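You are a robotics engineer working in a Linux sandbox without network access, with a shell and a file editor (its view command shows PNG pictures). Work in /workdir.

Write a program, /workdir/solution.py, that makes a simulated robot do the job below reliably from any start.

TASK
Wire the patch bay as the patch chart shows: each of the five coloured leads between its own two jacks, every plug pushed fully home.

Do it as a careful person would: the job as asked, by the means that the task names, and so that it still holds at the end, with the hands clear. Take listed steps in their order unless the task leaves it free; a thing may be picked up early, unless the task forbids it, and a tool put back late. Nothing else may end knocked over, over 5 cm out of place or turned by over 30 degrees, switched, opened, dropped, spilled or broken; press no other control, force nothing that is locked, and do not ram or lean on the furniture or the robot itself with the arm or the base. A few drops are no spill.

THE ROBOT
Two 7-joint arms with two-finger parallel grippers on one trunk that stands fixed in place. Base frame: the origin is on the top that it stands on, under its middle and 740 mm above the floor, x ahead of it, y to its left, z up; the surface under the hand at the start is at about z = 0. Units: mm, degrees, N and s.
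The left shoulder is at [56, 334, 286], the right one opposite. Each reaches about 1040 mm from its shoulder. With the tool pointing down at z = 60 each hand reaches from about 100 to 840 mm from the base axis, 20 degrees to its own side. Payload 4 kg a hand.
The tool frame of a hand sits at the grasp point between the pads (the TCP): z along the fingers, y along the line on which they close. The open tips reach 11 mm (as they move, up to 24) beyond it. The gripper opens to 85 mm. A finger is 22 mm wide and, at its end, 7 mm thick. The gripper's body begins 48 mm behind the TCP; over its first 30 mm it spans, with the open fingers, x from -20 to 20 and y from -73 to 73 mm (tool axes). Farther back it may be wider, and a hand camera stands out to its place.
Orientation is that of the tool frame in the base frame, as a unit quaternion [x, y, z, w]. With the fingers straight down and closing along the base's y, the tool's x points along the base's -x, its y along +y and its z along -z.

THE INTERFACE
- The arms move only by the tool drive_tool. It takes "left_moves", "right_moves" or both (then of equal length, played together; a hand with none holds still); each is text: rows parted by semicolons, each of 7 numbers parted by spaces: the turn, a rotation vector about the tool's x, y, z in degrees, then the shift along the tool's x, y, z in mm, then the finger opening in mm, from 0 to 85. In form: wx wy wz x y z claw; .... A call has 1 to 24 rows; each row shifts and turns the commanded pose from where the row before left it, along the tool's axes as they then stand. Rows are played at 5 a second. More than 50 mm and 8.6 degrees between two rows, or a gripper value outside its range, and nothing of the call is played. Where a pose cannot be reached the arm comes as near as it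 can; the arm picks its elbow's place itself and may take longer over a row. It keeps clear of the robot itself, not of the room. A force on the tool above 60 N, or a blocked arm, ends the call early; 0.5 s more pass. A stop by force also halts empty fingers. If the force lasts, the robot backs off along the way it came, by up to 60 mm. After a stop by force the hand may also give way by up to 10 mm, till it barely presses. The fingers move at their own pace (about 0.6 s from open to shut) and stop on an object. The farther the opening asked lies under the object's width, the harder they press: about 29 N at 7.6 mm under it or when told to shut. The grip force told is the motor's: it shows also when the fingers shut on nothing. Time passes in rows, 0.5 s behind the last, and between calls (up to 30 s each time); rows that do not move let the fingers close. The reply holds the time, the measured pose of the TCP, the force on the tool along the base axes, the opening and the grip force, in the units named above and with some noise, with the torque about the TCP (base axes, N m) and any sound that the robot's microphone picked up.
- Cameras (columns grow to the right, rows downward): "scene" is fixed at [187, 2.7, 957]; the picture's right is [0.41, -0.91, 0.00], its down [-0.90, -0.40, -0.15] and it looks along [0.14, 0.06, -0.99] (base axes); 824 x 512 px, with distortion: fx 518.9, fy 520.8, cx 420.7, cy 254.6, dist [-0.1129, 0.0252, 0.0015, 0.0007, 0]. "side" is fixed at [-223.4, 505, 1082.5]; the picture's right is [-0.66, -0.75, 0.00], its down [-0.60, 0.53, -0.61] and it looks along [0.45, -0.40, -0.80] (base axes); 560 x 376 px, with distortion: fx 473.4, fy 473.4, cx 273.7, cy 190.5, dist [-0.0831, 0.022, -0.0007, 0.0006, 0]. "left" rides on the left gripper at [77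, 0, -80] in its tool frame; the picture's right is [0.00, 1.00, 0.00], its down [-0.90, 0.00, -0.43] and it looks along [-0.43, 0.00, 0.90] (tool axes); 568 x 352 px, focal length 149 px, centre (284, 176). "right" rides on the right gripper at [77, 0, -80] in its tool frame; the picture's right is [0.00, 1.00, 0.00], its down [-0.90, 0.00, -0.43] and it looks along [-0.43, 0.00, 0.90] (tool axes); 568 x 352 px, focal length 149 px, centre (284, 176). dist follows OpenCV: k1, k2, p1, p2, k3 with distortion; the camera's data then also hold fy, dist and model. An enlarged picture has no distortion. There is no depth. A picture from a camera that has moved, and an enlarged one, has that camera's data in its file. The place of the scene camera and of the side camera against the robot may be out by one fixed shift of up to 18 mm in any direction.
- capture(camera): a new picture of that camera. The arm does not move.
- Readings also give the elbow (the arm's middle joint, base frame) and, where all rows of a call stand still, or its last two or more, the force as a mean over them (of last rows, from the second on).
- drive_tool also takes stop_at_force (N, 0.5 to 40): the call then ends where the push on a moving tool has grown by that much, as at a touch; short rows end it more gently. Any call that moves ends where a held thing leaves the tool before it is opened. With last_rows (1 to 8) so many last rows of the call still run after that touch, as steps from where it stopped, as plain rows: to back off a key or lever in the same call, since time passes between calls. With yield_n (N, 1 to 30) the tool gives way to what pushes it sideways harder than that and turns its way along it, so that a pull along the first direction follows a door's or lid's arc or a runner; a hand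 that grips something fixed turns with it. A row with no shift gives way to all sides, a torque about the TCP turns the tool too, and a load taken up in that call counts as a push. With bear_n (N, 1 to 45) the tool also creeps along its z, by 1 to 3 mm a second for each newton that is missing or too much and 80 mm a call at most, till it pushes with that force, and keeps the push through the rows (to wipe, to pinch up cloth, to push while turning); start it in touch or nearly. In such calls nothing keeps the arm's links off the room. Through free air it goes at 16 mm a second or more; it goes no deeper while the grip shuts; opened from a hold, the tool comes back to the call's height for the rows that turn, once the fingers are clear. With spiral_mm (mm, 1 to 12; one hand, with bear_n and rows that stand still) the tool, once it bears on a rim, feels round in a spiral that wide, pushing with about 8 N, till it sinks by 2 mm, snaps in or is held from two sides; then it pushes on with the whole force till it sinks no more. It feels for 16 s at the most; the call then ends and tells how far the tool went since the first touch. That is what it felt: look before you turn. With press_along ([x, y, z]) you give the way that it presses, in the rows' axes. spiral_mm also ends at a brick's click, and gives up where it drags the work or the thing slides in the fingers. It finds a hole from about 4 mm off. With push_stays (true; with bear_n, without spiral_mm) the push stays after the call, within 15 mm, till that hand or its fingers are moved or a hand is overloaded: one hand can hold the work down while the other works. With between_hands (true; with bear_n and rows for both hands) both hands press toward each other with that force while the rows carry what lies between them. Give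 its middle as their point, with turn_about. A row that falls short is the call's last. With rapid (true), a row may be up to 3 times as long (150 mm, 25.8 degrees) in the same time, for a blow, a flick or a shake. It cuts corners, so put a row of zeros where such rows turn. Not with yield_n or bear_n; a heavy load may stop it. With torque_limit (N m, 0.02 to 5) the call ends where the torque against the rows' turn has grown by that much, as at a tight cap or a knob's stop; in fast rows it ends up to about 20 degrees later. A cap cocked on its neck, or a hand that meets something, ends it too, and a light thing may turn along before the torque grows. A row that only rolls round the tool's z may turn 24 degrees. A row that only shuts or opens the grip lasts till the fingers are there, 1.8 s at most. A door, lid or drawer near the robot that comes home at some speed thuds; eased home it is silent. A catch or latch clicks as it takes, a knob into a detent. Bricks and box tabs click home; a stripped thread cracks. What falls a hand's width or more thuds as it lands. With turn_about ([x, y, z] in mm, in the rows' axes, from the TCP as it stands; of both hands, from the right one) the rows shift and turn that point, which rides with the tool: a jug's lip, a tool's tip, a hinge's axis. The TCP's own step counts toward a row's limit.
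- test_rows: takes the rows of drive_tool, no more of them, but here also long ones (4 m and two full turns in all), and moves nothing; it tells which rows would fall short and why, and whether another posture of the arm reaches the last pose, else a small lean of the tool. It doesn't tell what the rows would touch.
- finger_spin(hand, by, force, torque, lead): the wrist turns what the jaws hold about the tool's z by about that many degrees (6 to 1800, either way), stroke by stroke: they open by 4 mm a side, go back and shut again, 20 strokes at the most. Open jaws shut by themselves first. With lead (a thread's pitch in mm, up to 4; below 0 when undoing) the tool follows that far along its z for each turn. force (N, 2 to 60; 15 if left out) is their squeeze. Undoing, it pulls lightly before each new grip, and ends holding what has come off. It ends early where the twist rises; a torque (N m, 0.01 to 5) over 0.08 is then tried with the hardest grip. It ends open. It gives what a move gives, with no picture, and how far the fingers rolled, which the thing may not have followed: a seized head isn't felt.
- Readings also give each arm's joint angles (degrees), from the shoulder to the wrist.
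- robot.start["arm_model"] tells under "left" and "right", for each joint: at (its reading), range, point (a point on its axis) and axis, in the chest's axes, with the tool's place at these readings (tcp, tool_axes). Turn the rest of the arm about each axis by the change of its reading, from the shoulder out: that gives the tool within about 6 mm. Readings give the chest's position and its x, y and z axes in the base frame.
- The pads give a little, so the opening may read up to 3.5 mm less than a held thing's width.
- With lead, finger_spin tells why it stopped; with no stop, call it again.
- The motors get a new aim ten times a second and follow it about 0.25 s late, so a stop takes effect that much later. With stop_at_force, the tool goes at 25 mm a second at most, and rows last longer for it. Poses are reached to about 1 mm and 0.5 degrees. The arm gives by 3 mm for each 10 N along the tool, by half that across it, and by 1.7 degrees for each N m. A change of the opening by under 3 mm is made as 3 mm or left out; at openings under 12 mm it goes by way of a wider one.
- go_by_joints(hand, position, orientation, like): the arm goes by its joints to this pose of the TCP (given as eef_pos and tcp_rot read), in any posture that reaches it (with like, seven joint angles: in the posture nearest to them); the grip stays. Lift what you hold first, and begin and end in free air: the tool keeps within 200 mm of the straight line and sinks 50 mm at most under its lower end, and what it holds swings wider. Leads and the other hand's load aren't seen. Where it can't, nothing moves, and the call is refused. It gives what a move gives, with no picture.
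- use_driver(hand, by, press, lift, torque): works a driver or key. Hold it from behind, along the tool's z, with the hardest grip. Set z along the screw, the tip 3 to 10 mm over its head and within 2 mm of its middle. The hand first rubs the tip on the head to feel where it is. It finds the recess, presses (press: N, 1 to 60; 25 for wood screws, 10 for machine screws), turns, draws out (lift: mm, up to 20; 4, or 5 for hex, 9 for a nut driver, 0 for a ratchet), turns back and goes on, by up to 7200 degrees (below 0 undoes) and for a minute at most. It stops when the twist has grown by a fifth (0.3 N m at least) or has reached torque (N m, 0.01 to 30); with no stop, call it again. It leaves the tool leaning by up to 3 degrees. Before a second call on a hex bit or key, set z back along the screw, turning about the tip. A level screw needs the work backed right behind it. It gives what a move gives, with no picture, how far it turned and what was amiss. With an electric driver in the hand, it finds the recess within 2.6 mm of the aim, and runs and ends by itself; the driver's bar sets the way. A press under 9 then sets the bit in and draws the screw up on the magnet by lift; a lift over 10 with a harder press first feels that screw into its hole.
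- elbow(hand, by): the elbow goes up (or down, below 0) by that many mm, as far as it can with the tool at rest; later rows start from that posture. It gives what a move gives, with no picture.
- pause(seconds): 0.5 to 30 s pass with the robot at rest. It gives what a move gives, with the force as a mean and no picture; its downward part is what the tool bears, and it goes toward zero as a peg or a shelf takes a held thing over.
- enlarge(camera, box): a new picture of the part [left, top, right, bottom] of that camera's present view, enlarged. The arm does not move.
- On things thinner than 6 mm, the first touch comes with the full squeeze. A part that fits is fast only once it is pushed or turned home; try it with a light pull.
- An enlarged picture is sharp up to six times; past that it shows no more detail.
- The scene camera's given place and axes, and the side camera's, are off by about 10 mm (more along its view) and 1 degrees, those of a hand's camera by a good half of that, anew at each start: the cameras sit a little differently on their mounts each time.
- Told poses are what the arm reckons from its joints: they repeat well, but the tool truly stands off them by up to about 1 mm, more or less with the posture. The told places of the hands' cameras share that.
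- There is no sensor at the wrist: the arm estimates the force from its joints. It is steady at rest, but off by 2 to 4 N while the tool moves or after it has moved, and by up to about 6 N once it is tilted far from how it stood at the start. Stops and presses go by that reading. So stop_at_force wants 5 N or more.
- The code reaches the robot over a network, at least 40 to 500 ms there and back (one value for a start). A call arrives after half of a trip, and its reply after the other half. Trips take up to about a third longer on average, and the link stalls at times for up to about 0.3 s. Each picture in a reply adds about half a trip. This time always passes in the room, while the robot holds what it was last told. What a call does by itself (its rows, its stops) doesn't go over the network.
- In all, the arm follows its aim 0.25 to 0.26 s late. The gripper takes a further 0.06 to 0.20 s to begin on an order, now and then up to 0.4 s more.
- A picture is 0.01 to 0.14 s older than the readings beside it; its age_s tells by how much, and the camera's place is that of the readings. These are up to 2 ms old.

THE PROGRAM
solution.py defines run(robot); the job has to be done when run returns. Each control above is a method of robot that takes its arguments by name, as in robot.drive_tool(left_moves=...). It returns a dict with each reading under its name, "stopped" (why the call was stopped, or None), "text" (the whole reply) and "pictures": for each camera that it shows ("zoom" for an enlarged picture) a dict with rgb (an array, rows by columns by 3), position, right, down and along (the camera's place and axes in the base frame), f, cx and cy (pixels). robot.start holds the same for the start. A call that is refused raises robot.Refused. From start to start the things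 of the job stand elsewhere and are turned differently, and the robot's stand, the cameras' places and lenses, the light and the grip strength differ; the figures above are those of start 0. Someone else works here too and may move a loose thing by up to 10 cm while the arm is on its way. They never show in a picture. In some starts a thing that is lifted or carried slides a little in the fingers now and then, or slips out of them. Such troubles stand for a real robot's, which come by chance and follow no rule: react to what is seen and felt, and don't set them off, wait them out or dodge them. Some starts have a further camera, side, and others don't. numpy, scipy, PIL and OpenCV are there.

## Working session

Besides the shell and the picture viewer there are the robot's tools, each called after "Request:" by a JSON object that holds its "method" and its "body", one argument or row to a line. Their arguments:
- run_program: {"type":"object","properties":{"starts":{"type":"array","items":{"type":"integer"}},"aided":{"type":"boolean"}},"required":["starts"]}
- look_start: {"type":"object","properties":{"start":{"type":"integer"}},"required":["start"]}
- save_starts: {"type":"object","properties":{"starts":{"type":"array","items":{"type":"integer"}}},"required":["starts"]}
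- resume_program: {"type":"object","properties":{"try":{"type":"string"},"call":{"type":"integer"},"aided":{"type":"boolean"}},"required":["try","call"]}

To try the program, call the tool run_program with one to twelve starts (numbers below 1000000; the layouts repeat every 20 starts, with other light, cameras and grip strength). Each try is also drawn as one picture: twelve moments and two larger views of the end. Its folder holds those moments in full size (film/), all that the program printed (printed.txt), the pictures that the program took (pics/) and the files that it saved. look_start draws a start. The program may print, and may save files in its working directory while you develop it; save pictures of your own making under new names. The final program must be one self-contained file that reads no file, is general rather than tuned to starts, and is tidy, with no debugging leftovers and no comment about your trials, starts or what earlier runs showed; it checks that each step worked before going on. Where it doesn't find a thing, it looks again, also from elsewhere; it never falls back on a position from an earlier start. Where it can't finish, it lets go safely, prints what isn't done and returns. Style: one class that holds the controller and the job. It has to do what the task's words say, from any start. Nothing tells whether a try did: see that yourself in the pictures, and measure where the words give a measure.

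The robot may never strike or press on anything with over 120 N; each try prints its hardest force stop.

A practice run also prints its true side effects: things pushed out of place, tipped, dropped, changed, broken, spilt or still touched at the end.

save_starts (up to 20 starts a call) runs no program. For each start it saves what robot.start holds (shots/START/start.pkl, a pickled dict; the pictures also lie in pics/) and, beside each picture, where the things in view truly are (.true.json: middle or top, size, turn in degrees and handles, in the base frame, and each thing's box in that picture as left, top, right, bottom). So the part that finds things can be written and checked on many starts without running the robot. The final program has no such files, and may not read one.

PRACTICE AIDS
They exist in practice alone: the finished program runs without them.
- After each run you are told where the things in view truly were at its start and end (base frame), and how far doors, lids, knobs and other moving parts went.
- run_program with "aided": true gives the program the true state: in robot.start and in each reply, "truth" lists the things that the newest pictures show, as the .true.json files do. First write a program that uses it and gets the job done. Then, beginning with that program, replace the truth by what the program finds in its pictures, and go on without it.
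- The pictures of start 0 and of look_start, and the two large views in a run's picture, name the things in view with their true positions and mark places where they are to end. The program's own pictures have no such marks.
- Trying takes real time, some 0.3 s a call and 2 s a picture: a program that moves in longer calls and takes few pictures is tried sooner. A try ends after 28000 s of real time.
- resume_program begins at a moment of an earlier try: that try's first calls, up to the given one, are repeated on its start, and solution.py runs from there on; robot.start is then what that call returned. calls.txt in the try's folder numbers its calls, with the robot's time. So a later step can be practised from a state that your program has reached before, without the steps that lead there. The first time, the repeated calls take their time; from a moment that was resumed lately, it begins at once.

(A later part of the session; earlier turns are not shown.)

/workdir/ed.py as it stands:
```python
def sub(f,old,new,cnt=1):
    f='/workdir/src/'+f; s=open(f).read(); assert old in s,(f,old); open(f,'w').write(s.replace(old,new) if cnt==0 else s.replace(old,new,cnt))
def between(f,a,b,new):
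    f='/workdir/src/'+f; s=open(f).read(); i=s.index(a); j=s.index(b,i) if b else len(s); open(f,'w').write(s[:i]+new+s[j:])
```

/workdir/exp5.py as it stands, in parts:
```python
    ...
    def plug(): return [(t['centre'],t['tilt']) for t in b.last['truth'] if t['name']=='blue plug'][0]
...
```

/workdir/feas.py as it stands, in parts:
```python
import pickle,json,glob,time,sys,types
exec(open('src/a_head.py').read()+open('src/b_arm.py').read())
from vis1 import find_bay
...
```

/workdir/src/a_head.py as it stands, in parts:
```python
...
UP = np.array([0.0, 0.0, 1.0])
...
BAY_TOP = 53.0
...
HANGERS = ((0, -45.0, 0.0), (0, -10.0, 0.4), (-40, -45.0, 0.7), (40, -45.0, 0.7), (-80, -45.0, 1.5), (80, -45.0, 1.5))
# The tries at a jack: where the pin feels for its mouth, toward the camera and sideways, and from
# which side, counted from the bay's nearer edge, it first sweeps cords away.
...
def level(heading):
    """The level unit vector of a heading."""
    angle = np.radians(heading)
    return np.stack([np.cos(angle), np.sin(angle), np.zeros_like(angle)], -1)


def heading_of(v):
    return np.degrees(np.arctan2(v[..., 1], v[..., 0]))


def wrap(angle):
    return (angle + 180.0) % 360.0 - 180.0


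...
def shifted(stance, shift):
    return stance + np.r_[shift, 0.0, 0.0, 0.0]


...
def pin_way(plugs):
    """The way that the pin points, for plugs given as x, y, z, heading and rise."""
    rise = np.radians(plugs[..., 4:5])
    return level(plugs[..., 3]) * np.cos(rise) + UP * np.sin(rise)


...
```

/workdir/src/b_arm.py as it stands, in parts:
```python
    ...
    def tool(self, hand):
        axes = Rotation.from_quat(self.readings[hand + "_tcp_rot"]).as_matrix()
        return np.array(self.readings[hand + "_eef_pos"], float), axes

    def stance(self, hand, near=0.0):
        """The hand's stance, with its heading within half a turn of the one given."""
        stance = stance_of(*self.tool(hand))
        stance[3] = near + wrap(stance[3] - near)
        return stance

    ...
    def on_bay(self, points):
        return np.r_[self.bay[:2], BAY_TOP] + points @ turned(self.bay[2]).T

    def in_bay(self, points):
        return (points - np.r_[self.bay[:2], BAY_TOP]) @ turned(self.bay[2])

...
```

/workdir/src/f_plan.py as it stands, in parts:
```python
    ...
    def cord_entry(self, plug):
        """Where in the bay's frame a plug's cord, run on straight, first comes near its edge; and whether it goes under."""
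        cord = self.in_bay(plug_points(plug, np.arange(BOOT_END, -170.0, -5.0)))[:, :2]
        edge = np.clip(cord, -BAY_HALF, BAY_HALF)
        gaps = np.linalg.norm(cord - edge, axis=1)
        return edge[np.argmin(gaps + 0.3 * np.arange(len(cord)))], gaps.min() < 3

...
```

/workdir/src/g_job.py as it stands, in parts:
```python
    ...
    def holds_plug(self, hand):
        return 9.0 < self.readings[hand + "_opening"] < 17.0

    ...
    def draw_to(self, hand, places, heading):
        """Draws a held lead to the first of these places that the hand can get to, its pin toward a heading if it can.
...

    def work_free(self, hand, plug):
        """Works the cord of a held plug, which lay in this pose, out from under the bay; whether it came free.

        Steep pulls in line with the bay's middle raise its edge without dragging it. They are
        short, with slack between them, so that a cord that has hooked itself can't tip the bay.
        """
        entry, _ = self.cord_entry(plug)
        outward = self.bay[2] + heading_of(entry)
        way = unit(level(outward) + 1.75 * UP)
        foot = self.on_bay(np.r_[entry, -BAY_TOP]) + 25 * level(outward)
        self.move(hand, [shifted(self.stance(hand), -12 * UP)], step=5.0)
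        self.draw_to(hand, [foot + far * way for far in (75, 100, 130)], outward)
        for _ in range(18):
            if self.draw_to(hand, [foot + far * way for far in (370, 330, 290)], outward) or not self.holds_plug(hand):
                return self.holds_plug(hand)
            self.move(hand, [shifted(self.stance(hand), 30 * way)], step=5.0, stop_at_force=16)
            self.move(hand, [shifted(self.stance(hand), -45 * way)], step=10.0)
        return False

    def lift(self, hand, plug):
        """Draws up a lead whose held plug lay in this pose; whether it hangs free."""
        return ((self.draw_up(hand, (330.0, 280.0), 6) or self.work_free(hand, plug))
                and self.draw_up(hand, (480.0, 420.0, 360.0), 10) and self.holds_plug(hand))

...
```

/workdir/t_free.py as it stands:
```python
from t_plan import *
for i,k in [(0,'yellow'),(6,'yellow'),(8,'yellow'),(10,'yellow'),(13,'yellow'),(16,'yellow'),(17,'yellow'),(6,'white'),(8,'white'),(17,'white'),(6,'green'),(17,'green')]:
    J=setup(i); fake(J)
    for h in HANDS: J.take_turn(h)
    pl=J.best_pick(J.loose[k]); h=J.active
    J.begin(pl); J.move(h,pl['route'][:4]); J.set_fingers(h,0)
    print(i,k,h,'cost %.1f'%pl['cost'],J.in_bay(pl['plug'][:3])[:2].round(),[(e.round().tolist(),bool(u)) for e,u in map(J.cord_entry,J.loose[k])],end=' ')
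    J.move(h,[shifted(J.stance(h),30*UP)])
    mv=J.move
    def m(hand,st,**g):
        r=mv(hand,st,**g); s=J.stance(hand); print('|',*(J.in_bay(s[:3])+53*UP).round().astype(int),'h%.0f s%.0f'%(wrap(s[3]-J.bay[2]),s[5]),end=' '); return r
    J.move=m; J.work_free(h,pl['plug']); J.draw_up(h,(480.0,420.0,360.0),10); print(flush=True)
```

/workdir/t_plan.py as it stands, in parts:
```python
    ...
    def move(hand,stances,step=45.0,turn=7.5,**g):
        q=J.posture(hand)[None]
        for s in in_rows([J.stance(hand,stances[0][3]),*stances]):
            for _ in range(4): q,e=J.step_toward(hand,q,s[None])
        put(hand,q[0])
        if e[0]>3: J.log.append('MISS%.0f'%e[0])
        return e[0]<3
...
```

```bash
cd /workdir && sed -n '1584,1588p' runs/025_start28/solution.py; sed -n '316,328p' runs/025_start28/calls.txt | cut -c1-220; for r in 028_start10 028_start16 029_start10 029_start16; do echo == $r; cat runs/$r/printed.txt | cut -c1-150 | head -20; done; grep -n -A12 "WIRE yellow" runs/025_start30/printed.txt | cut -c1-200 | head -40
```

```text
            costs.append((480 - height) / 50 + far / 100 + abs(slant - here[5]) / 200)
        self.play(hand, routes, costs, stop_at_force=18)

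    def lay_down(self, hand):
        """Lowers a held lead to the desk, where plugs have lain before, and lets go of it."""
316 783.5 s enlarge
317 784.7 s drive_tool
318 784.9 s enlarge
319 787.9 s drive_tool
320 789.4 s drive_tool
321 790.7 s drive_tool
322 809.6 s drive_tool
323 817.9 s go_by_joints
324 822.3 s go_by_joints
325 826.9 s go_by_joints
326 827.8 s drive_tool
327 829.7 s drive_tool
328 834.2 s go_by_joints
== 028_start10
[302.   43.2 -90.5] [293.8  49.5 -86.    1. ]
[4 t21 r27]  pick right cost 1.5 angle 55.0 roll 0.0 head -86 
hold [-1.7  0.  22.7 55.   0. ]
entry [113.4 -64.1] 0.0
True
[12 t40 r56] 150 True [2.0, 1.5, -9.4] 14 [-5.2  1.2 -3. ] [0.8] [[115.0, -95.0, 81.0], [165.0, -149.0, -46.0]]
[14 t44 r64] 190 True [1.8, 2.1, -8.0] 14 [-3.8 38.8 -1.5] [0.8] [[115.0, -96.0, 122.0], [222.0, -138.0, -46.0]]
[16 t46 r72] 230 True [3.0, 1.3, -11.8] 14 [-5.2  1.2 -3. ] [0.9] [[115.0, -97.0, 161.0], [223.0, -137.0, -46.0]]
[18 t50 r81] 270 True [3.1, 0.9, -12.3] 14 [18.8  2.8 -6. ] [0.5] [[115.0, -96.0, 201.0], [226.0, -137.0, -46.0]]
[20 t53 r90] 310 True [3.3, 3.0, -10.9] 14 [80.2 -0.2 -9. ] [0.3] [[116.0, -95.0, 241.0], [221.0, -127.0, -45.0]]
[22 t56 r98] 350 True [3.2, 1.0, -6.6] 14 [-44.2  77.8  -7.5] [0.1] [[114.0, -96.0, 283.0], [209.0, -120.0, -41.0]]
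    !! call 23 heard: thud
stopped in row 1 (right hand): the held thing le
[24 t58 r106] 390 False [0.3, 1.0, 0.2] 0 [-99.8 100.2 -12. ] [0.1] [[78.0, -187.0, -40.0], [92.0, -233.0, -46.0]]
[26 t62 r111] 430 True [0.9, 1.1, 0.3] 0 [-98.2 103.2 -12. ] [0.1] [[76.0, -188.0, -41.0], [94.0, -234.0, -46.0]]
[28 t65 r115] 470 True [-0.4, 0.8, -0.7] 0 [-98.2 103.2 -12. ] [0.1] [[76.0, -188.0, -41.0], [94.0, -234.0, -46.0]]
[28 t65 r115] END seated 0 places 0
== 028_start16
[269.   32.  -87.5] [267.5  25.5 -87.5   1. ]
[4 t20 r28]  pick right cost 1.5 angle 55.0 roll 0.0 head -84 
hold [-1.7  0.  22.7 55.   0. ]
entry [120.7 -64.6] 0.0
True
[12 t40 r55] 150 True [0.2, 1.4, -8.3] 14 [ 1.5 -1.   1.5] [0.9] [[125.0, -97.0, 82.0], [177.0, -181.0, -46.0]]
[14 t43 r63] 190 True [0.7, 0.9, -9.7] 14 [ 4.5 -1.   3. ] [0.9] [[125.0, -97.0, 123.0], [194.0, -210.0, -46.0]]
[16 t46 r69] 230 True [1.0, 0.8, -7.1] 14 [10.5 -4.   6. ] [0.9] [[124.0, -95.0, 164.0], [322.0, -74.0, -45.0]]
[18 t49 r76] 270 True [-0.1, 1.9, -2.4] 14 [12. -4.  6.] [0.9] [[124.0, -96.0, 202.0], [286.0, -28.0, -46.0]]
[20 t52 r82] 310 True [-0.5, 0.9, -1.5] 14 [10.5 -4.   6. ] [0.9] [[125.0, -96.0, 242.0], [241.0, -34.0, -40.0]]
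[22 t55 r88] 350 True [-1.6, 0.9, -1.5] 14 [10.5 -4.   6. ] [1.] [[124.0, -96.0, 283.0], [247.0, -35.0, -30.0]]
[24 t58 r94] 390 True [-0.1, 0.7, -1.6] 14 [12. -4.  6.] [1.] [[125.0, -97.0, 323.0], [218.0, -47.0, -22.0]]
[26 t61 r100] 430 True [0.2, -0.3, -0.8] 14 [12. -4.  6.] [1.] [[122.0, -84.0, 354.0], [148.0, -21.0, -15.0]]
[28 t64 r106] 470 True [0.5, -0.8, -2.1] 14 [12. -4.  6.] [1.] [[123.0, -84.0, 394.0], [140.0, -14.0, 24.0]]
[28 t64 r106] END seated 0 places 0
== 029_start10
[312.  38. -86.] [293.8  49.5 -86.    1. ]
[4 t23 r33]  pick right cost 1.7 angle 66.0 roll 0.0 head -91 
hold [ 0.9  0.  22.2 66.   0. ]
[11 t37 r49] up 1 [1.9, 1.7, -0.5] 14 [ 0.2 -1.   0. ] [1.] [[101.0, -167.0, -46.0], [141.0, -167.0, -1.0]]
[13 t40 r57] 180 True [0.6, 1.0, -0.1] 14 [ 0.2 -1.   0. ] [1.] [[101.0, -167.0, -46.0], [191.0, -146.0, -5.0]]
[15 t43 r63] 215 True [2.7, 1.9, -0.3] 14 [ 0.2 -1.   0. ] [1.] [[101.0, -167.0, -46.0], [225.0, -144.0, -4.0]]
[17 t46 r70] 250 True [2.1, 3.3, -1.1] 14 [ 0.2 -1.   0. ] [1.] [[101.0, -167.0, -46.0], [262.0, -145.0, -4.0]]
[19 t49 r76] 285 True [1.9, 4.1, -0.8] 14 [ 0.2 -1.   0. ] [1.] [[101.0, -167.0, -46.0], [297.0, -145.0, -4.0]]
[21 t52 r83] 320 True [2.0, 4.3, -1.1] 14 [ 0.2 -1.   0. ] [1.] [[100.0, -167.0, -46.0], [332.0, -143.0, -3.0]]
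[23 t55 r90] 355 True [2.6, 8.2, -0.8] 14 [ 0.2 -1.   0. ] [1.] [[99.0, -167.0, -46.0], [366.0, -144.0, -4.0]]
[25 t58 r99] 390 True [3.6, 11.7, -2.9] 14 [ -7.2 -19.    0. ] [1.] [[66.0, -156.0, -46.0], [399.0, -142.0, -4.0]]
[25 t58 r99] END seated 0 places 0
== 029_start16
[269.   32.  -87.5] [267.5  25.5 -87.5   1. ]
[4 t23 r31]  pick right cost 0.7 angle 55.0 roll 0.0 head -84 
hold [-1.7  0.  22.7 55.   0. ]
[11 t35 r47] up 1 [-0.2, 1.7, -1.4] 14 [0.  0.5 1.5] [1.] [[132.0, -164.0, -46.0], [173.0, -160.0, -1.0]]
[13 t38 r53] 180 True [-1.2, 0.1, -0.7] 14 [0.  0.5 0. ] [1.] [[132.0, -164.0, -46.0], [191.0, -142.0, -8.0]]
[15 t41 r60] 215 True [1.8, 1.8, -2.1] 14 [0.  0.5 0. ] [1.] [[132.0, -164.0, -46.0], [227.0, -142.0, -7.0]]
[17 t44 r67] 250 True [1.4, 1.5, -2.2] 14 [0.  0.5 0. ] [1.] [[132.0, -164.0, -46.0], [261.0, -143.0, -7.0]]
[18 t44 r69] 285 False [1.4, 1.5, -2.2] 14 [0.  0.5 0. ] [1.] [[132.0, -164.0, -46.0], [261.0, -143.0, -7.0]]
[19 t44 r72] 320 False [1.4, 1.5, -2.2] 14 [0.  0.5 0. ] [1.] [[132.0, -164.0, -46.0], [261.0, -143.0, -7.0]]
[20 t44 r74] 355 False [1.4, 1.5, -2.2] 14 [0.  0.5 0. ] [1.] [[132.0, -164.0, -46.0], [261.0, -143.0, -7.0]]
[21 t44 r76] 390 False [1.4, 1.5, -2.2] 14 [0.  0.5 0. ] [1.] [[132.0, -164.0, -46.0], [261.0, -143.0, -7.0]]
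[22 t44 r78] 425 False [1.4, 1.5, -2.2] 14 [0.  0.5 0. ] [1.] [[132.0, -164.0, -46.0], [261.0, -143.0, -7.0]]
[23 t44 r81] 460 False [1.4, 1.5, -2.2] 14 [0.  0.5 0. ] [1.] [[132.0, -164.0, -46.0], [261.0, -143.0, -7.0]]
[23 t44 r81] END seated 0 places 0
47:[266 t679 r1238] WIRE yellow
48-[266 t679 r1239]  pick right cost 2.5 angle 55.0 roll -4.0 head -91 swing
49-[279 t714 r1309]   LIFT [ 178.2 -112.   313.4 -177.6   -0.4   34.4] stopped in row 8 (right hand): the force on the tool changed by as much as was asked; the commanded pose now lies on the row's li
50-    !! call 280 stopped (right hand): the held thing left the tool; the commanded pose is now the measured one
51-    !! call 280 heard: thud
52-stopped (right hand): the held thing left the to
53-[280 t722 r1335]  show right first right {'r': (5, 15, 55, ''), 'l': (6, 165, 45, '')} cost 3.0 heads 15/155 z 245 slant -45 swing FAILED
54:[282 t725 r1339] WIRE yellow
55-[288 t733 r1354] survey right [225. -40.]  y[-36,-163,7,-144,0]
56-[294 t745 r1371]   BAY True [-36.   25.6 -18.5] 0.41
57-[294 t745 r1373] survey right [  34. -125.]  y[32,-125,8,-125,-2]
58-[294 t745 r1373]  pick right cost 3.8 angle 66.0 roll -4.0 head -125 
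59-[304 t768 r1415]   LIFT [153.9  50.5 124.9 130.1  -3.8  23.1] stopped in row 3 (right hand): the force on the tool changed by as much as was asked; the commanded pose now lies on the row's line, as
60:[306 t772 r1418] WIRE yellow
61-[312 t777 r1429]   BAY True [-27.3  33.7 -20.6] 0.45
62-[312 t777 r1431] survey right [237.  83.]  y[46,125,17,133,-19]
63-[317 t788 r1446] survey right [ 47. 123.]  y[47,124,18,133,-19]
64-[317 t788 r1447]  pick right cost 0.9 angle 55.0 roll 0.0 head 133 
65-[329 t834 r1557]  show right first right {'r': (5, 75, 55, ''), 'l': (6, -165, 45, '')} cost 1.9 heads 75/-165 z 245 slant -45 swing 
66-[337 t849 r1580]   hang  off [20.  30.2 -3.2] tilt 27 fit 0.95 edges 2.30 [2.29, 2.29, 2.3, 2.3, 2.3, 2.3] true tilt 27 err [-1.1  1.3 -0.1]
67-[341 t857 r1591]   hang  off [ 1.5 -0.5  1.3] tilt 27 fit 1.04 edges 2.31 [2.31, 2.31, 2.31, 2.31, 2.31, 2.31] true tilt 27 err [0.3 0.8 1.2]
68-[343 t864 r1599]   caught angle 45.0 head -165 [ 19.8 -27.7]
69-[348 t871 r1616]   HOLD  [-2.5 -0.3  5.3 29.2 -0.6] 1.08 tilt 29.1 true 35 dcentre [-1.7 -0.3  6.2]
70-[348 t871 r1616]   LINE UP FAILED 5 [ 251.5   96.2 -124.6] 0.34 [-2.5 -0.3  5.3 29.2 -0.6] 1.08 tilt 29.1 true 35 dcentre [-1.7 -0.3  6.2] 14.1
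71-[348 t871 r1616]   HAND OVER
72-[353 t886 r1647]  show left first left {'l': (6, -165, 45, ''), 'r': (5, 75, 45, '')} cost 0.6 heads -165/55 z 165 slant -45  
```

```bash
cd /workdir && cat > /tmp/e1.py <<'EOF'
from ed import *
between('g_job.py','    def work_free(self, hand, plug):','    def lift(self, hand, plug):','''    def tug_along(self, hand, start, heading, rise):
        """Draws a lead out along a ray for as long as it gives; whether it came all the way.

        The tugs are short, with slack between them, so that a cord that has hooked itself can't tip the bay.
        """
        way, drawn = pin_way(np.r_[start, heading, rise]), []
        nearest = max(np.linalg.norm(self.tool(hand)[0] - start), 75.0)
        self.draw_to(hand, [start + (nearest + more) * way for more in (0, 25, 55)], heading)
        while len(drawn) < 3 or drawn[-1] > drawn[-3] + 12:
            if self.draw_to(hand, [start + far * way for far in (370, 330, 290)], heading) or not self.holds_plug(hand):
                return True
            drawn.append((self.tool(hand)[0] - start) @ way)
            self.move(hand, [shifted(self.stance(hand), 30 * way)], step=5.0, stop_at_force=16)
            self.move(hand, [shifted(self.stance(hand), -45 * way)], step=10.0)
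        return False

    def work_free(self, hand, plug):
        """Works the cord of a held plug, which lay in this pose, out from under the bay; whether it came free.

        Steep pulls in line with the bay's middle raise its edge without dragging it. Where those
        gain nothing, it pulls more from the side that unwinds the cord from a foot.
        """
        entry, _ = self.cord_entry(plug)
        aside = np.sign(wrap(heading_of(entry) - heading_of(self.in_bay(plug[:3])[:2] - entry)))
        self.move(hand, [shifted(self.stance(hand), -12 * UP)], step=5.0)
        for turn, rise in TUGS:
            heading = self.bay[2] + heading_of(entry) + aside * turn
            if self.tug_along(hand, self.on_bay(np.r_[entry, -BAY_TOP]) + 25 * level(heading), heading, rise):
                return self.holds_plug(hand)
        return False

''')
sub('a_head.py','''# The tries at a jack:''','''# The ways to tug at a cord under the bay: the turn from straight out, and the rise.
TUGS = ((0, 60.0), (35, 60.0), (20, 85.0), (55, 65.0), (0, 75.0))
# The tries at a jack:''')
EOF
PYTHONPATH=. python /tmp/e1.py && ./build.sh x6.py && OMP_NUM_THREADS=1 timeout 500 python t_free.py | cut -c1-250
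```

```text
0 yellow right cost 1.6 [ 170. -132.] [([64.0, -67.0], True), ([119.0, -67.0], True)] | 163 -123 45 h-52 s35 | 173 -97 65 h-29 s35 | 302 -170 320 h-29 s35 | 302 -170 360 h-29 s35 
6 yellow right cost 0.6 [  53. -195.] [([15.0, -63.0], True), ([57.0, -65.0], True)] | 50 -182 43 h-74 s45 | 33 -140 94 h-77 s45 | 63 -267 320 h-77 s45 | 63 -267 480 h-77 s0 
8 yellow right cost 1.4 [ 176. -131.] [([97.0, -67.0], True), ([136.0, -53.0], True)] | 171 -120 45 h-63 s35 | 194 -75 65 h-21 s35 | 332 -128 320 h-21 s35 | 375 -73 480 h-21 s-0 
10 yellow right cost 1.7 [ 141. -158.] [([102.0, -64.0], True), ([137.0, -65.0], False)] | 141 -148 45 h-91 s24 | 199 -95 75 h-25 s24 | 327 -156 320 h-25 s24 | 327 -156 480 h-25 s-45 
13 yellow right cost 0.9 [ 104. -184.] [([119.0, -66.0], True), ([137.0, -67.0], False)] | 109 -174 45 h-117 s35 | 212 -104 102 h-26 s35 | 326 -159 320 h-26 s35 | 326 -159 480 h-26 s-0 
16 yellow right cost 0.7 [ 171. -150.] [([121.0, -67.0], True), ([137.0, 18.0], False)] | 170 -138 45 h-85 s35 | 244 31 143 h7 s35 | 306 39 251 h7 s35 | 333 -98 420 h7 s-45 
17 yellow right cost 1.3 [  65. -163.] [([11.0, -63.0], True), ([53.0, -65.0], True)] | 60 -152 45 h-62 s35 | 24 -132 78 h-80 s35 | 49 -270 320 h-80 s35 | 49 -270 480 h-80 s35 
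6 white right cost 1.2 [-116. -169.] [([-137.0, -67.0], False), ([-118.0, -64.0], True)] | -121 -159 45 h-67 s35 | -204 -100 87 h-154 s35 | -204 -100 480 h-154 s35 
8 white left cost 1.3 [ -82. -166.] [([-106.0, -66.0], True), ([-65.0, -67.0], True)] | -85 -155 45 h-77 s35 | -169 -105 84 h-148 s35 | -284 -177 320 h-148 s35 | -284 -177 480 h-148 s35 
17 white right cost 0.6 [ -46. -178.] [([-60.0, -63.0], True), ([-21.0, -67.0], True)] | -43 -166 45 h-103 s35 | -42 -133 77 h-107 s35 | -84 -267 320 h-107 s35 | -84 -267 480 h-107 s35 
6 green right cost 2.0 [ 47. 133.] [([-91.0, 67.0], True), ([-119.0, 67.0], False)] | 37 131 45 h10 s24 | -223 126 165 h151 s24 | -284 160 286 h151 s24 | -166 85 480 h151 s24 
17 green left cost 1.7 [104. 134.] [([-13.0, 67.0], True), ([-60.0, 67.0], False)] | 92 131 45 h13 s35 | -137 153 157 h72 s0 | -201 223 320 h132 s0 | -201 223 420 h132 s0 
```

Request:
{"method": "run_program", "body": {
  "starts": [8,28,30,17],
  "aided": true
}}

```text
start 8: the program ran to its end; ended at 132 s after 97 calls; force stops 0; side effects: pb yellow lead b is still touched; picture: runs/034_start8/film.png
truly, at the start (base frame, mm): red patch lead middle [511.0, 418.0, 3.0]; red plug middle [462.0, 529.0, 7.0], turned -146.0 degrees; red plug middle [428.0, 507.0, 7.0], turned -146.0 degrees; yellow patch lead middle [268.0, 207.0, 3.0]; yellow plug middle [163.0, 269.0, 7.0], turned -111.0 degrees; yellow plug middle [148.0, 232.0, 7.0], turned -112.0 degrees; blue patch lead middle [191.0, 16.0, 3.0]; blue plug middle [138.0, 125.0, 7.0], turned -145.0 degrees; blue plug middle [106.0, 102.0, 7.0], turned -145.0 degrees; green patch lead middle [481.0, 166.0, 3.0]; green plug middle [382.0, 95.0, 7.0], turned -45.0 degrees; green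 plug middle [410.0, 67.0, 7.0], turned -45.0 degrees; white patch lead middle [418.0, 394.0, 4.0]; white plug middle [322.0, 430.0, 7.0], turned -126.0 degrees; white plug middle [299.0, 398.0, 7.0], turned -126.0 degrees; patch chart middle [527.0, -20.0, 133.0], turned -131.0 degrees
truly, at the end (base frame, mm): red patch lead middle [511.0, 418.0, 3.0]; red plug middle [462.0, 529.0, 7.0], turned -146.0 degrees; red plug middle [428.0, 507.0, 7.0], turned -146.0 degrees; yellow patch lead middle [127.0, 68.0, 314.0]; yellow plug middle [122.0, 84.0, 126.0], turned 169.0 degrees; yellow plug middle [36.0, 53.0, 457.0], turned -71.0 degrees; blue patch lead middle [191.0, 16.0, 3.0]; blue plug middle [138.0, 125.0, 7.0], turned -145.0 degrees; blue plug middle [106.0, 102.0, 7.0], turned -145.0 degrees; green patch lead middle [481.0, 166.0, 3.0]; green plug middle [382.0, 95.0, 7.0], turned -45.0 degrees; green plug middle [410.0, 67.0, 7.0], turned -45.0 degrees; white patch lead middle [418.0, 394.0, 4.0]; white plug middle [322.0, 430.0, 7.0], turned -126.0 degrees; white plug middle [299.0, 398.0, 7.0], turned -126.0 degrees
alse [254. -99. 173.] [-0.5 -0.1  1.5] 14 [[99, -168, -46], [273, -106, 106]]
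[53 t78 r152] 6 False [ 270. -104.  202.] [-1.7  2.5 -2.5] 14 [[98, -169, -46], [289, -111, 134]]
[55 t80 r159] 16 False [ 280. -107.  224.] [ -7.6   3.8 -10.5] 13 [[35, -137, -46], [299, -115, 157]]
[57 t82 r164] None False [ 263. -102.  189.] [ 0.9 -0.9  0.4] 13 [[36, -138, -46], [281, -109, 122]]
[59 t84 r170] 6 False [ 277. -107.  217.] [-1.3  0.8 -1.7] 13 [[35, -137, -46], [297, -114, 150]]
[61 t87 r175] 16 False [ 288. -111.  238.] [ -8.1   3.7 -12.4] 13 [[31, -113, -43], [307, -118, 171]]
[63 t88 r180] None False [ 272. -105.  205.] [0.5 0.5 0.1] 13 [[34, -114, -43], [290, -112, 137]]
[65 t91 r185] 6 False [ 286. -111.  233.] [-2.5  0.8 -3.2] 13 [[32, -113, -43], [304, -118, 165]]
[67 t93 r191] 16 False [ 297. -114.  254.] [ -7.4   2.6 -11.7] 13 [[44, -98, -41], [316, -121, 187]]
[69 t95 r197] None False [ 280. -108.  219.] [ 0.7 -0.4  0.6] 13 [[45, -99, -40], [298, -115, 152]]
[71 t98 r202] 6 False [ 296. -113.  249.] [-2.1  1.  -2.8] 13 [[45, -99, -40], [314, -121, 183]]
[73 t100 r208] 16 False [ 306. -117.  271.] [ -9.9   4.1 -12. ] 13 [[61, -98, -45], [324, -125, 204]]
[75 t102 r212] None False [ 289. -112.  237.] [-0.1  0.2  0.7] 13 [[62, -97, -38], [308, -120, 170]]
[77 t104 r217] 6 False [ 301. -116.  258.] [-2.4  0.3 -2.7] 13 [[63, -97, -38], [319, -123, 191]]
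[79 t106 r222] 16 True [ 312. -121.  282.] [-6.2  2.7 -9.2] 13 [[64, -93, -38], [330, -128, 215]]
[81 t108 r229] None True [ 293. -114.  246.] [0.6 0.2 0.7] 13 [[64, -93, -38], [312, -121, 178]]
[83 t111 r235] 6 False [ 310. -120.  277.] [-0.4  1.1 -1.8] 13 [[64, -93, -38], [328, -127, 210]]
[85 t113 r240] 16 True [ 323. -125.  301.] [-6.   1.8 -8.1] 13 [[75, -83, -39], [341, -133, 234]]
[87 t115 r245] None True [ 303. -117.  265.] [0.4 0.6 0. ] 13 [[75, -84, -40], [322, -124, 198]]
[89 t118 r250] 6 False [ 321. -124.  298.] [-1.8  0.7 -2.9] 13 [[75, -83, -40], [340, -131, 231]]
[91 t120 r255] 16 True [ 335. -130.  324.] [-1.1  0.3 -1. ] 13 [[345, -162, -45], [353, -136, 257]]
[93 t122 r259] None True [ 314. -121.  284.] [ 1.1  0.  -0.2] 13 [[327, -126, -46], [332, -128, 218]]
[95 t124 r264] 6 True [ 332. -129.  321.] [-1.5  1.  -2.4] 13 [[325, -123, -45], [351, -136, 254]]
[95 t124 r264]   WORK FREE True (array([136. , -52.6]), np.True_) calls 84 [ 332.2 -129.1  268.2]
[97 t132 r275] 10 True [375. -75. 481.] [ 0.2  0.4 -2.6] 13 [[298, -42, 73], [383, -77, 404]]
lift True
[97 t132 r275] END seated 0 places 0

start 28: the program ran to its end; ended at 133 s after 85 calls; force stops 0; side effects: pb yellow lead b is still touched; picture: runs/034_start28/film.png
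truly, at the start (base frame, mm): red patch lead middle [511.0, 418.0, 3.0]; red plug middle [462.0, 529.0, 7.0], turned -146.0 degrees; red plug middle [428.0, 507.0, 7.0], turned -146.0 degrees; yellow patch lead middle [268.0, 207.0, 3.0]; yellow plug middle [163.0, 269.0, 7.0], turned -111.0 degrees; yellow plug middle [148.0, 232.0, 7.0], turned -112.0 degrees; blue patch lead middle [191.0, 16.0, 3.0]; blue plug middle [138.0, 125.0, 7.0], turned -145.0 degrees; blue plug middle [106.0, 102.0, 7.0], turned -145.0 degrees; green patch lead middle [481.0, 166.0, 3.0]; green plug middle [382.0, 95.0, 7.0], turned -45.0 degrees; green plug middle [410.0, 67.0, 7.0], turned -45.0 degrees; white patch lead middle [418.0, 394.0, 4.0]; white plug middle [322.0, 430.0, 7.0], turned -126.0 degrees; white plug middle [299.0, 398.0, 7.0], turned -126.0 degrees; patch chart middle [527.0, -20.0, 133.0], turned -131.0 degrees
truly, at the end (base frame, mm): red patch lead middle [511.0, 418.0, 3.0]; red plug middle [462.0, 529.0, 7.0], turned -146.0 degrees; red plug middle [428.0, 507.0, 7.0], turned -146.0 degrees; yellow patch lead middle [130.0, 68.0, 320.0]; yellow plug middle [127.0, 78.0, 136.0], turned 172.0 degrees; yellow plug middle [38.0, 52.0, 457.0], turned -71.0 degrees; blue patch lead middle [191.0, 16.0, 3.0]; blue plug middle [138.0, 125.0, 7.0], turned -145.0 degrees; blue plug middle [106.0, 102.0, 7.0], turned -145.0 degrees; green patch lead middle [481.0, 166.0, 3.0]; green plug middle [382.0, 95.0, 7.0], turned -45.0 degrees; green plug middle [410.0, 67.0, 7.0], turned -45.0 degrees; white patch lead middle [418.0, 394.0, 4.0]; white plug middle [322.0, 430.0, 7.0], turned -126.0 degrees; white plug middle [299.0, 398.0, 7.0], turned -126.0 degrees
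 167.] [ 2.3 -1.9 -2.6] 14 [[125, -167, -46], [270, -104, 98]]
[41 t72 r129] 6 False [ 267. -104.  201.] [-0.4  0.5 -7.5] 14 [[123, -167, -46], [287, -111, 133]]
[43 t75 r134] 16 False [ 279. -107.  223.] [ -6.    1.6 -14. ] 14 [[39, -139, -46], [298, -114, 156]]
[45 t77 r140] None False [ 262. -102.  188.] [ 2.8 -1.2 -1. ] 14 [[41, -140, -46], [281, -109, 120]]
[47 t80 r146] 6 False [ 277. -107.  218.] [ 0.1 -0.8 -5.2] 14 [[39, -139, -46], [296, -113, 150]]
[49 t82 r151] 16 False [ 289. -111.  239.] [ -4.5   0.6 -11.7] 14 [[32, -110, -42], [308, -118, 172]]
[51 t84 r156] None False [ 271. -105.  206.] [ 3.3 -0.6 -1.4] 14 [[34, -112, -42], [290, -112, 138]]
[53 t87 r162] 6 False [ 286. -111.  235.] [-0.3 -0.2 -4.3] 14 [[33, -111, -42], [305, -118, 167]]
[55 t90 r168] 16 True [ 298. -115.  258.] [ -3.9   0.6 -11.5] 14 [[53, -102, -41], [317, -122, 190]]
[57 t92 r173] None False [ 280. -109.  223.] [ 2.6 -1.1 -2.8] 14 [[53, -102, -40], [299, -116, 155]]
[59 t95 r180] 6 False [ 297. -114.  255.] [ 0.2 -0.4 -5.3] 14 [[53, -102, -40], [316, -121, 187]]
[61 t97 r185] 16 False [ 308. -119.  276.] [ -5.4   2.2 -14.2] 14 [[58, -95, -46], [327, -125, 208]]
[63 t99 r190] None False [ 290. -113.  241.] [ 2.5 -1.  -2.4] 14 [[61, -97, -37], [310, -120, 174]]
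[65 t102 r196] 6 False [ 299. -115.  260.] [-0.5  0.2 -6.2] 14 [[61, -97, -37], [319, -122, 192]]
[67 t104 r204] 16 False [ 311. -120.  282.] [ -7.1   1.7 -13.6] 14 [[74, -97, -46], [330, -127, 214]]
[69 t106 r209] None False [ 294. -115.  247.] [ 1.2 -2.2 -1.6] 14 [[75, -99, -38], [313, -121, 179]]
[71 t109 r214] 6 False [ 307. -119.  272.] [ 1.4 -0.8 -4.2] 14 [[75, -99, -38], [325, -125, 204]]
[73 t112 r219] 16 True [ 320. -124.  297.] [-1.3 -0.3 -7. ] 14 [[77, -93, -41], [338, -130, 229]]
[75 t114 r224] None True [ 300. -117.  259.] [ 2.3 -1.  -1.5] 14 [[81, -97, -40], [319, -124, 192]]
[77 t117 r230] 6 False [ 319. -123.  297.] [-0.3 -0.9 -4.7] 14 [[77, -91, -41], [338, -130, 229]]
[79 t119 r236] 16 True [ 334. -129.  323.] [ 2.  -0.6 -3.1] 14 [[349, -135, -45], [353, -135, 255]]
[81 t121 r240] None True [ 313. -120.  284.] [ 2.4 -1.7 -2.7] 14 [[330, -153, -46], [332, -127, 216]]
[83 t124 r246] 6 True [ 332. -129.  321.] [ 2.1 -1.  -2.7] 14 [[313, -119, -45], [351, -136, 253]]
[83 t124 r246]   WORK FREE True (array([136. , -52.6]), np.True_) calls 72 [ 332.1 -129.2  267.6]
[85 t132 r258] 10 True [375. -72. 481.] [ 2.  -1.8 -1. ] 14 [[297, -37, 82], [382, -74, 404]]
lift True
[85 t132 r258] END seated 0 places 0

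start 30: the program ran to its end; ended at 119 s after 73 calls; force stops 0; side effects: pb yellow lead b is still touched; picture: runs/034_start30/film.png
truly, at the start (base frame, mm): red patch lead middle [408.0, 343.0, 3.0]; red plug middle [287.0, 359.0, 7.0], turned -88.0 degrees; red plug middle [288.0, 319.0, 7.0], turned -88.0 degrees; yellow patch lead middle [273.0, -88.0, 3.0]; yellow plug middle [152.0, -74.0, 7.0], turned -87.0 degrees; yellow plug middle [154.0, -114.0, 7.0], turned -87.0 degrees; blue patch lead middle [324.0, -189.0, 3.0]; blue plug middle [203.0, -182.0, 7.0], turned -84.0 degrees; blue plug middle [207.0, -222.0, 7.0], turned -84.0 degrees; green patch lead middle [431.0, 74.0, 3.0]; green plug middle [411.0, -47.0, 7.0], turned 0.0 degrees; green plug middle [451.0, -47.0, 7.0], turned 0.0 degrees; white patch lead middle [427.0, 240.0, 3.0]; white plug middle [324.0, 264.0, 7.0], turned -94.0 degrees; white plug middle [320.0, 224.0, 7.0], turned -94.0 degrees; patch chart middle [573.0, 102.0, 133.0], turned -90.0 degrees
truly, at the end (base frame, mm): red patch lead middle [408.0, 343.0, 3.0]; red plug middle [287.0, 359.0, 7.0], turned -88.0 degrees; red plug middle [288.0, 319.0, 7.0], turned -88.0 degrees; yellow patch lead middle [231.0, -222.0, 359.0]; yellow plug middle [211.0, -208.0, 170.0], turned 165.0 degrees; yellow plug middle [182.0, -291.0, 456.0], turned -24.0 degrees; blue patch lead middle [324.0, -191.0, 3.0]; blue plug middle [207.0, -201.0, 7.0], turned -72.0 degrees; blue plug middle [207.0, -222.0, 7.0], turned -84.0 degrees; green patch lead middle [431.0, 74.0, 3.0]; green plug middle [411.0, -47.0, 7.0], turned 0.0 degrees; green plug middle [451.0, -47.0, 7.0], turned 0.0 degrees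; white patch lead middle [427.0, 240.0, 3.0]; white plug middle [324.0, 264.0, 7.0], turned -94.0 degrees; white plug middle [320.0, 224.0, 7.0], turned -94.0 degrees
. -114.  148.] [-1.1 -3.5 -0.3] 14 [[96, -167, -46], [255, -122, 78]]
[29 t62 r105] 6 False [ 257. -122.  185.] [-2.5  0.3 -1.7] 14 [[97, -167, -46], [275, -130, 115]]
[31 t64 r109] 16 True [ 269. -128.  209.] [-5.6  1.4 -8.8] 14 [[95, -166, -46], [286, -137, 140]]
[33 t66 r114] None True [ 250. -120.  172.] [-0.1 -1.   1.7] 14 [[94, -166, -46], [268, -128, 103]]
[35 t69 r119] 6 False [ 267. -127.  205.] [-2.8 -0.5 -2.9] 14 [[95, -166, -46], [284, -135, 135]]
[37 t72 r124] 16 True [ 279. -133.  229.] [-7.3  2.4 -8.2] 14 [[35, -145, -45], [297, -142, 159]]
[39 t74 r129] None True [ 260. -125.  192.] [-0.6 -0.7  2.4] 14 [[34, -144, -45], [277, -133, 123]]
[41 t77 r135] 6 False [ 277. -132.  224.] [-1.8 -0.3 -2.2] 14 [[35, -145, -46], [295, -140, 155]]
[43 t79 r141] 16 True [ 289. -138.  248.] [-6.9  1.9 -9.1] 14 [[33, -114, -40], [307, -146, 179]]
[45 t81 r146] None True [ 270. -129.  211.] [ 0.4 -0.1  0.5] 14 [[33, -114, -40], [288, -137, 142]]
[47 t84 r152] 6 False [ 287. -137.  244.] [-2.4  0.6 -1.9] 14 [[33, -114, -40], [305, -146, 175]]
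[49 t86 r158] 16 True [ 301. -143.  267.] [ -8.1   1.9 -11. ] 14 [[58, -113, -40], [318, -152, 198]]
[51 t88 r163] None True [ 282. -133.  231.] [-1.5 -2.   1.2] 14 [[64, -118, -40], [300, -142, 162]]
[53 t90 r169] 6 False [ 294. -140.  257.] [-1.7 -0.7 -4.2] 14 [[64, -118, -40], [312, -148, 188]]
[55 t93 r174] 16 True [ 306. -146.  280.] [ -8.4   2.1 -12.2] 14 [[63, -116, -46], [324, -154, 211]]
[57 t95 r180] None True [ 288. -137.  245.] [-1.  -2.1  1.1] 14 [[65, -116, -38], [306, -146, 175]]
[59 t97 r185] 6 False [ 300. -143.  269.] [-2.2  0.1 -2.5] 14 [[65, -116, -38], [318, -152, 199]]
[61 t100 r191] 16 True [ 314. -149.  294.] [-2.8 -1.7 -1.8] 14 [[74, -108, -40], [332, -158, 225]]
[63 t101 r195] None True [ 294. -140.  256.] [ 0.2 -1.3  0.2] 14 [[74, -111, -40], [311, -149, 187]]
[65 t105 r202] 6 False [ 315. -149.  298.] [-2.7 -0.4 -3.7] 14 [[73, -103, -40], [333, -158, 229]]
[67 t107 r206] 16 True [ 330. -156.  324.] [-0.2 -1.4 -0.4] 14 [[244, -187, -44], [347, -164, 255]]
[69 t109 r211] None True [ 310. -146.  286.] [-0.3 -0.8 -0.6] 14 [[241, -186, -46], [327, -154, 216]]
[71 t112 r216] 6 True [ 326. -156.  320.] [-1.1 -0.1 -1.6] 14 [[246, -186, -44], [343, -164, 251]]
[71 t112 r216]   WORK FREE True (array([137. , -65.2]), np.False_) calls 60 [ 326.3 -156.1  267.4]
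[73 t119 r231] 10 True [ 326. -156.  480.] [-0.8 -0.2 -2.2] 14 [[236, -117, 116], [319, -153, 404]]
lift True
[73 t119 r231] END seated 0 places 0

start 17: the program ran to its end; ended at 101 s after 57 calls; force stops 0; side effects: pb yellow lead b is still touched; picture: runs/034_start17/film.png
truly, at the start (base frame, mm): red patch lead middle [385.0, 382.0, 3.0]; red plug middle [264.0, 387.0, 7.0], turned -83.0 degrees; red plug middle [269.0, 347.0, 7.0], turned -83.0 degrees; yellow patch lead middle [212.0, 72.0, 3.0]; yellow plug middle [100.0, 22.0, 7.0], turned -59.0 degrees; yellow plug middle [124.0, -11.0, 7.0], turned -56.0 degrees; blue patch lead middle [274.0, -134.0, 3.0]; blue plug middle [154.0, -155.0, 7.0], turned -70.0 degrees; blue plug middle [168.0, -192.0, 7.0], turned -71.0 degrees; green patch lead middle [359.0, 104.0, 3.0]; green plug middle [370.0, -18.0, 7.0], turned 15.0 degrees; green plug middle [409.0, -8.0, 7.0], turned 15.0 degrees; white patch lead middle [202.0, 137.0, 4.0]; white plug middle [87.0, 179.0, 7.0], turned -101.0 degrees; white plug middle [79.0, 139.0, 7.0], turned -100.0 degrees; patch chart middle [543.0, 148.0, 133.0], turned -89.0 degrees
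truly, at the end (base frame, mm): red patch lead middle [385.0, 382.0, 3.0]; red plug middle [264.0, 387.0, 7.0], turned -83.0 degrees; red plug middle [269.0, 347.0, 7.0], turned -83.0 degrees; yellow patch lead middle [108.0, -35.0, 328.0]; yellow plug middle [98.0, -18.0, 133.0], turned -137.0 degrees; yellow plug middle [41.0, -101.0, 457.0], turned -50.0 degrees; blue patch lead middle [274.0, -134.0, 3.0]; blue plug middle [154.0, -155.0, 7.0], turned -70.0 degrees; blue plug middle [168.0, -192.0, 7.0], turned -71.0 degrees; green patch lead middle [359.0, 104.0, 3.0]; green plug middle [370.0, -18.0, 7.0], turned 15.0 degrees; green plug middle [409.0, -8.0, 7.0], turned 15.0 degrees; white patch lead middle [148.0, 116.0, 3.0]; white plug middle [74.0, 203.0, 7.0], turned -123.0 degrees; white plug middle [37.0, 181.0, 7.0], turned -127.0 degrees
 [263. 102. -89.   0.]
[5 t26 r39]  pick right cost 1.6 angle 55.0 roll 0.0 head -58 
hold [-1.7  0.  22.7 55.   0. ]
[13 t41 r54] 6 False [  92. -129.   60.] [ 0.5 -1.  -3.1] 14 [[70, -171, -46], [103, -148, -12]]
[15 t43 r58] None True [  94. -131.   49.] [ 1.7 -3.1  0.6] 14 [[70, -171, -46], [105, -150, -23]]
[17 t45 r62] 6 True [  91. -113.   65.] [ 2.4 -3.5 -1.8] 14 [[70, -171, -46], [105, -131, -7]]
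[19 t46 r66] 6 False [  94. -117.   72.] [ 0.5 -1.2 -2.6] 14 [[70, -171, -46], [108, -134, 2]]
[21 t49 r72] 16 True [ 102. -126.   97.] [ -4.   4. -11.] 14 [[70, -171, -46], [115, -142, 28]]
[23 t50 r77] None True [  90. -112.   60.] [ 3.2 -4.2  0. ] 14 [[70, -171, -46], [103, -128, -8]]
[25 t53 r82] 6 False [ 100. -124.   86.] [ 0.7 -1.6 -2.6] 14 [[70, -171, -46], [112, -140, 18]]
[27 t55 r88] 16 True [ 108. -133.  110.] [-4.8  2.7 -8.2] 14 [[71, -181, -46], [120, -149, 43]]
[29 t57 r92] None True [  96. -118.   73.] [ 1.9 -2.6  0.9] 14 [[72, -181, -46], [109, -134, 5]]
[31 t60 r98] 6 False [ 106. -131.  104.] [ 0.5 -1.8 -3.1] 14 [[72, -181, -46], [119, -148, 37]]
[33 t62 r103] 16 True [ 114. -141.  127.] [-3.5  2.2 -8.8] 14 [[72, -199, -46], [127, -158, 60]]
[35 t64 r107] None True [ 102. -126.   91.] [ 3.3 -3.2  0. ] 14 [[72, -199, -46], [114, -142, 23]]
[37 t67 r113] 6 False [ 113. -139.  121.] [ 0.3 -1.7 -1.9] 14 [[72, -199, -46], [126, -156, 53]]
[39 t69 r118] 16 True [ 121. -150.  145.] [-3.1  1.7 -9.1] 14 [[78, -207, -46], [134, -165, 77]]
[41 t71 r123] None True [ 108. -134.  108.] [ 1.8 -4.5  2.2] 14 [[78, -207, -46], [121, -150, 40]]
[43 t73 r129] 6 False [ 119. -147.  137.] [ 2.  -2.8 -2.8] 14 [[79, -207, -46], [132, -163, 70]]
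[45 t76 r134] 16 True [ 127. -157.  161.] [-2.5  2.6 -8.6] 14 [[83, -214, -46], [140, -174, 94]]
[47 t77 r139] None True [ 114. -142.  125.] [ 3.3 -3.8  1.3] 14 [[84, -214, -46], [128, -158, 57]]
[49 t80 r145] 6 False [ 125. -154.  154.] [ 2.6 -1.8 -1.2] 14 [[85, -214, -46], [138, -170, 87]]
[51 t82 r152] 16 True [ 135. -166.  181.] [ 0.8 -2.  -3.1] 14 [[86, -217, -46], [148, -182, 113]]
[53 t84 r157] None True [ 120. -149.  142.] [ 2.4 -2.3  0.5] 14 [[88, -218, -46], [133, -165, 74]]
[55 t93 r174] 6 True [ 185. -229.  320.] [ 1.9 -3.  -1.6] 14 [[121, -224, -26], [198, -245, 252]]
[55 t93 r174]   WORK FREE True (array([ 52.9, -65.4]), np.True_) calls 42 [ 184.6 -228.9  266.9]
[57 t101 r186] 10 True [ 185. -229.  481.] [ 2.   0.7 -3. ] 14 [[114, -188, 79], [190, -236, 404]]
lift True
[57 t101 r186] END seated 0 places 0
```

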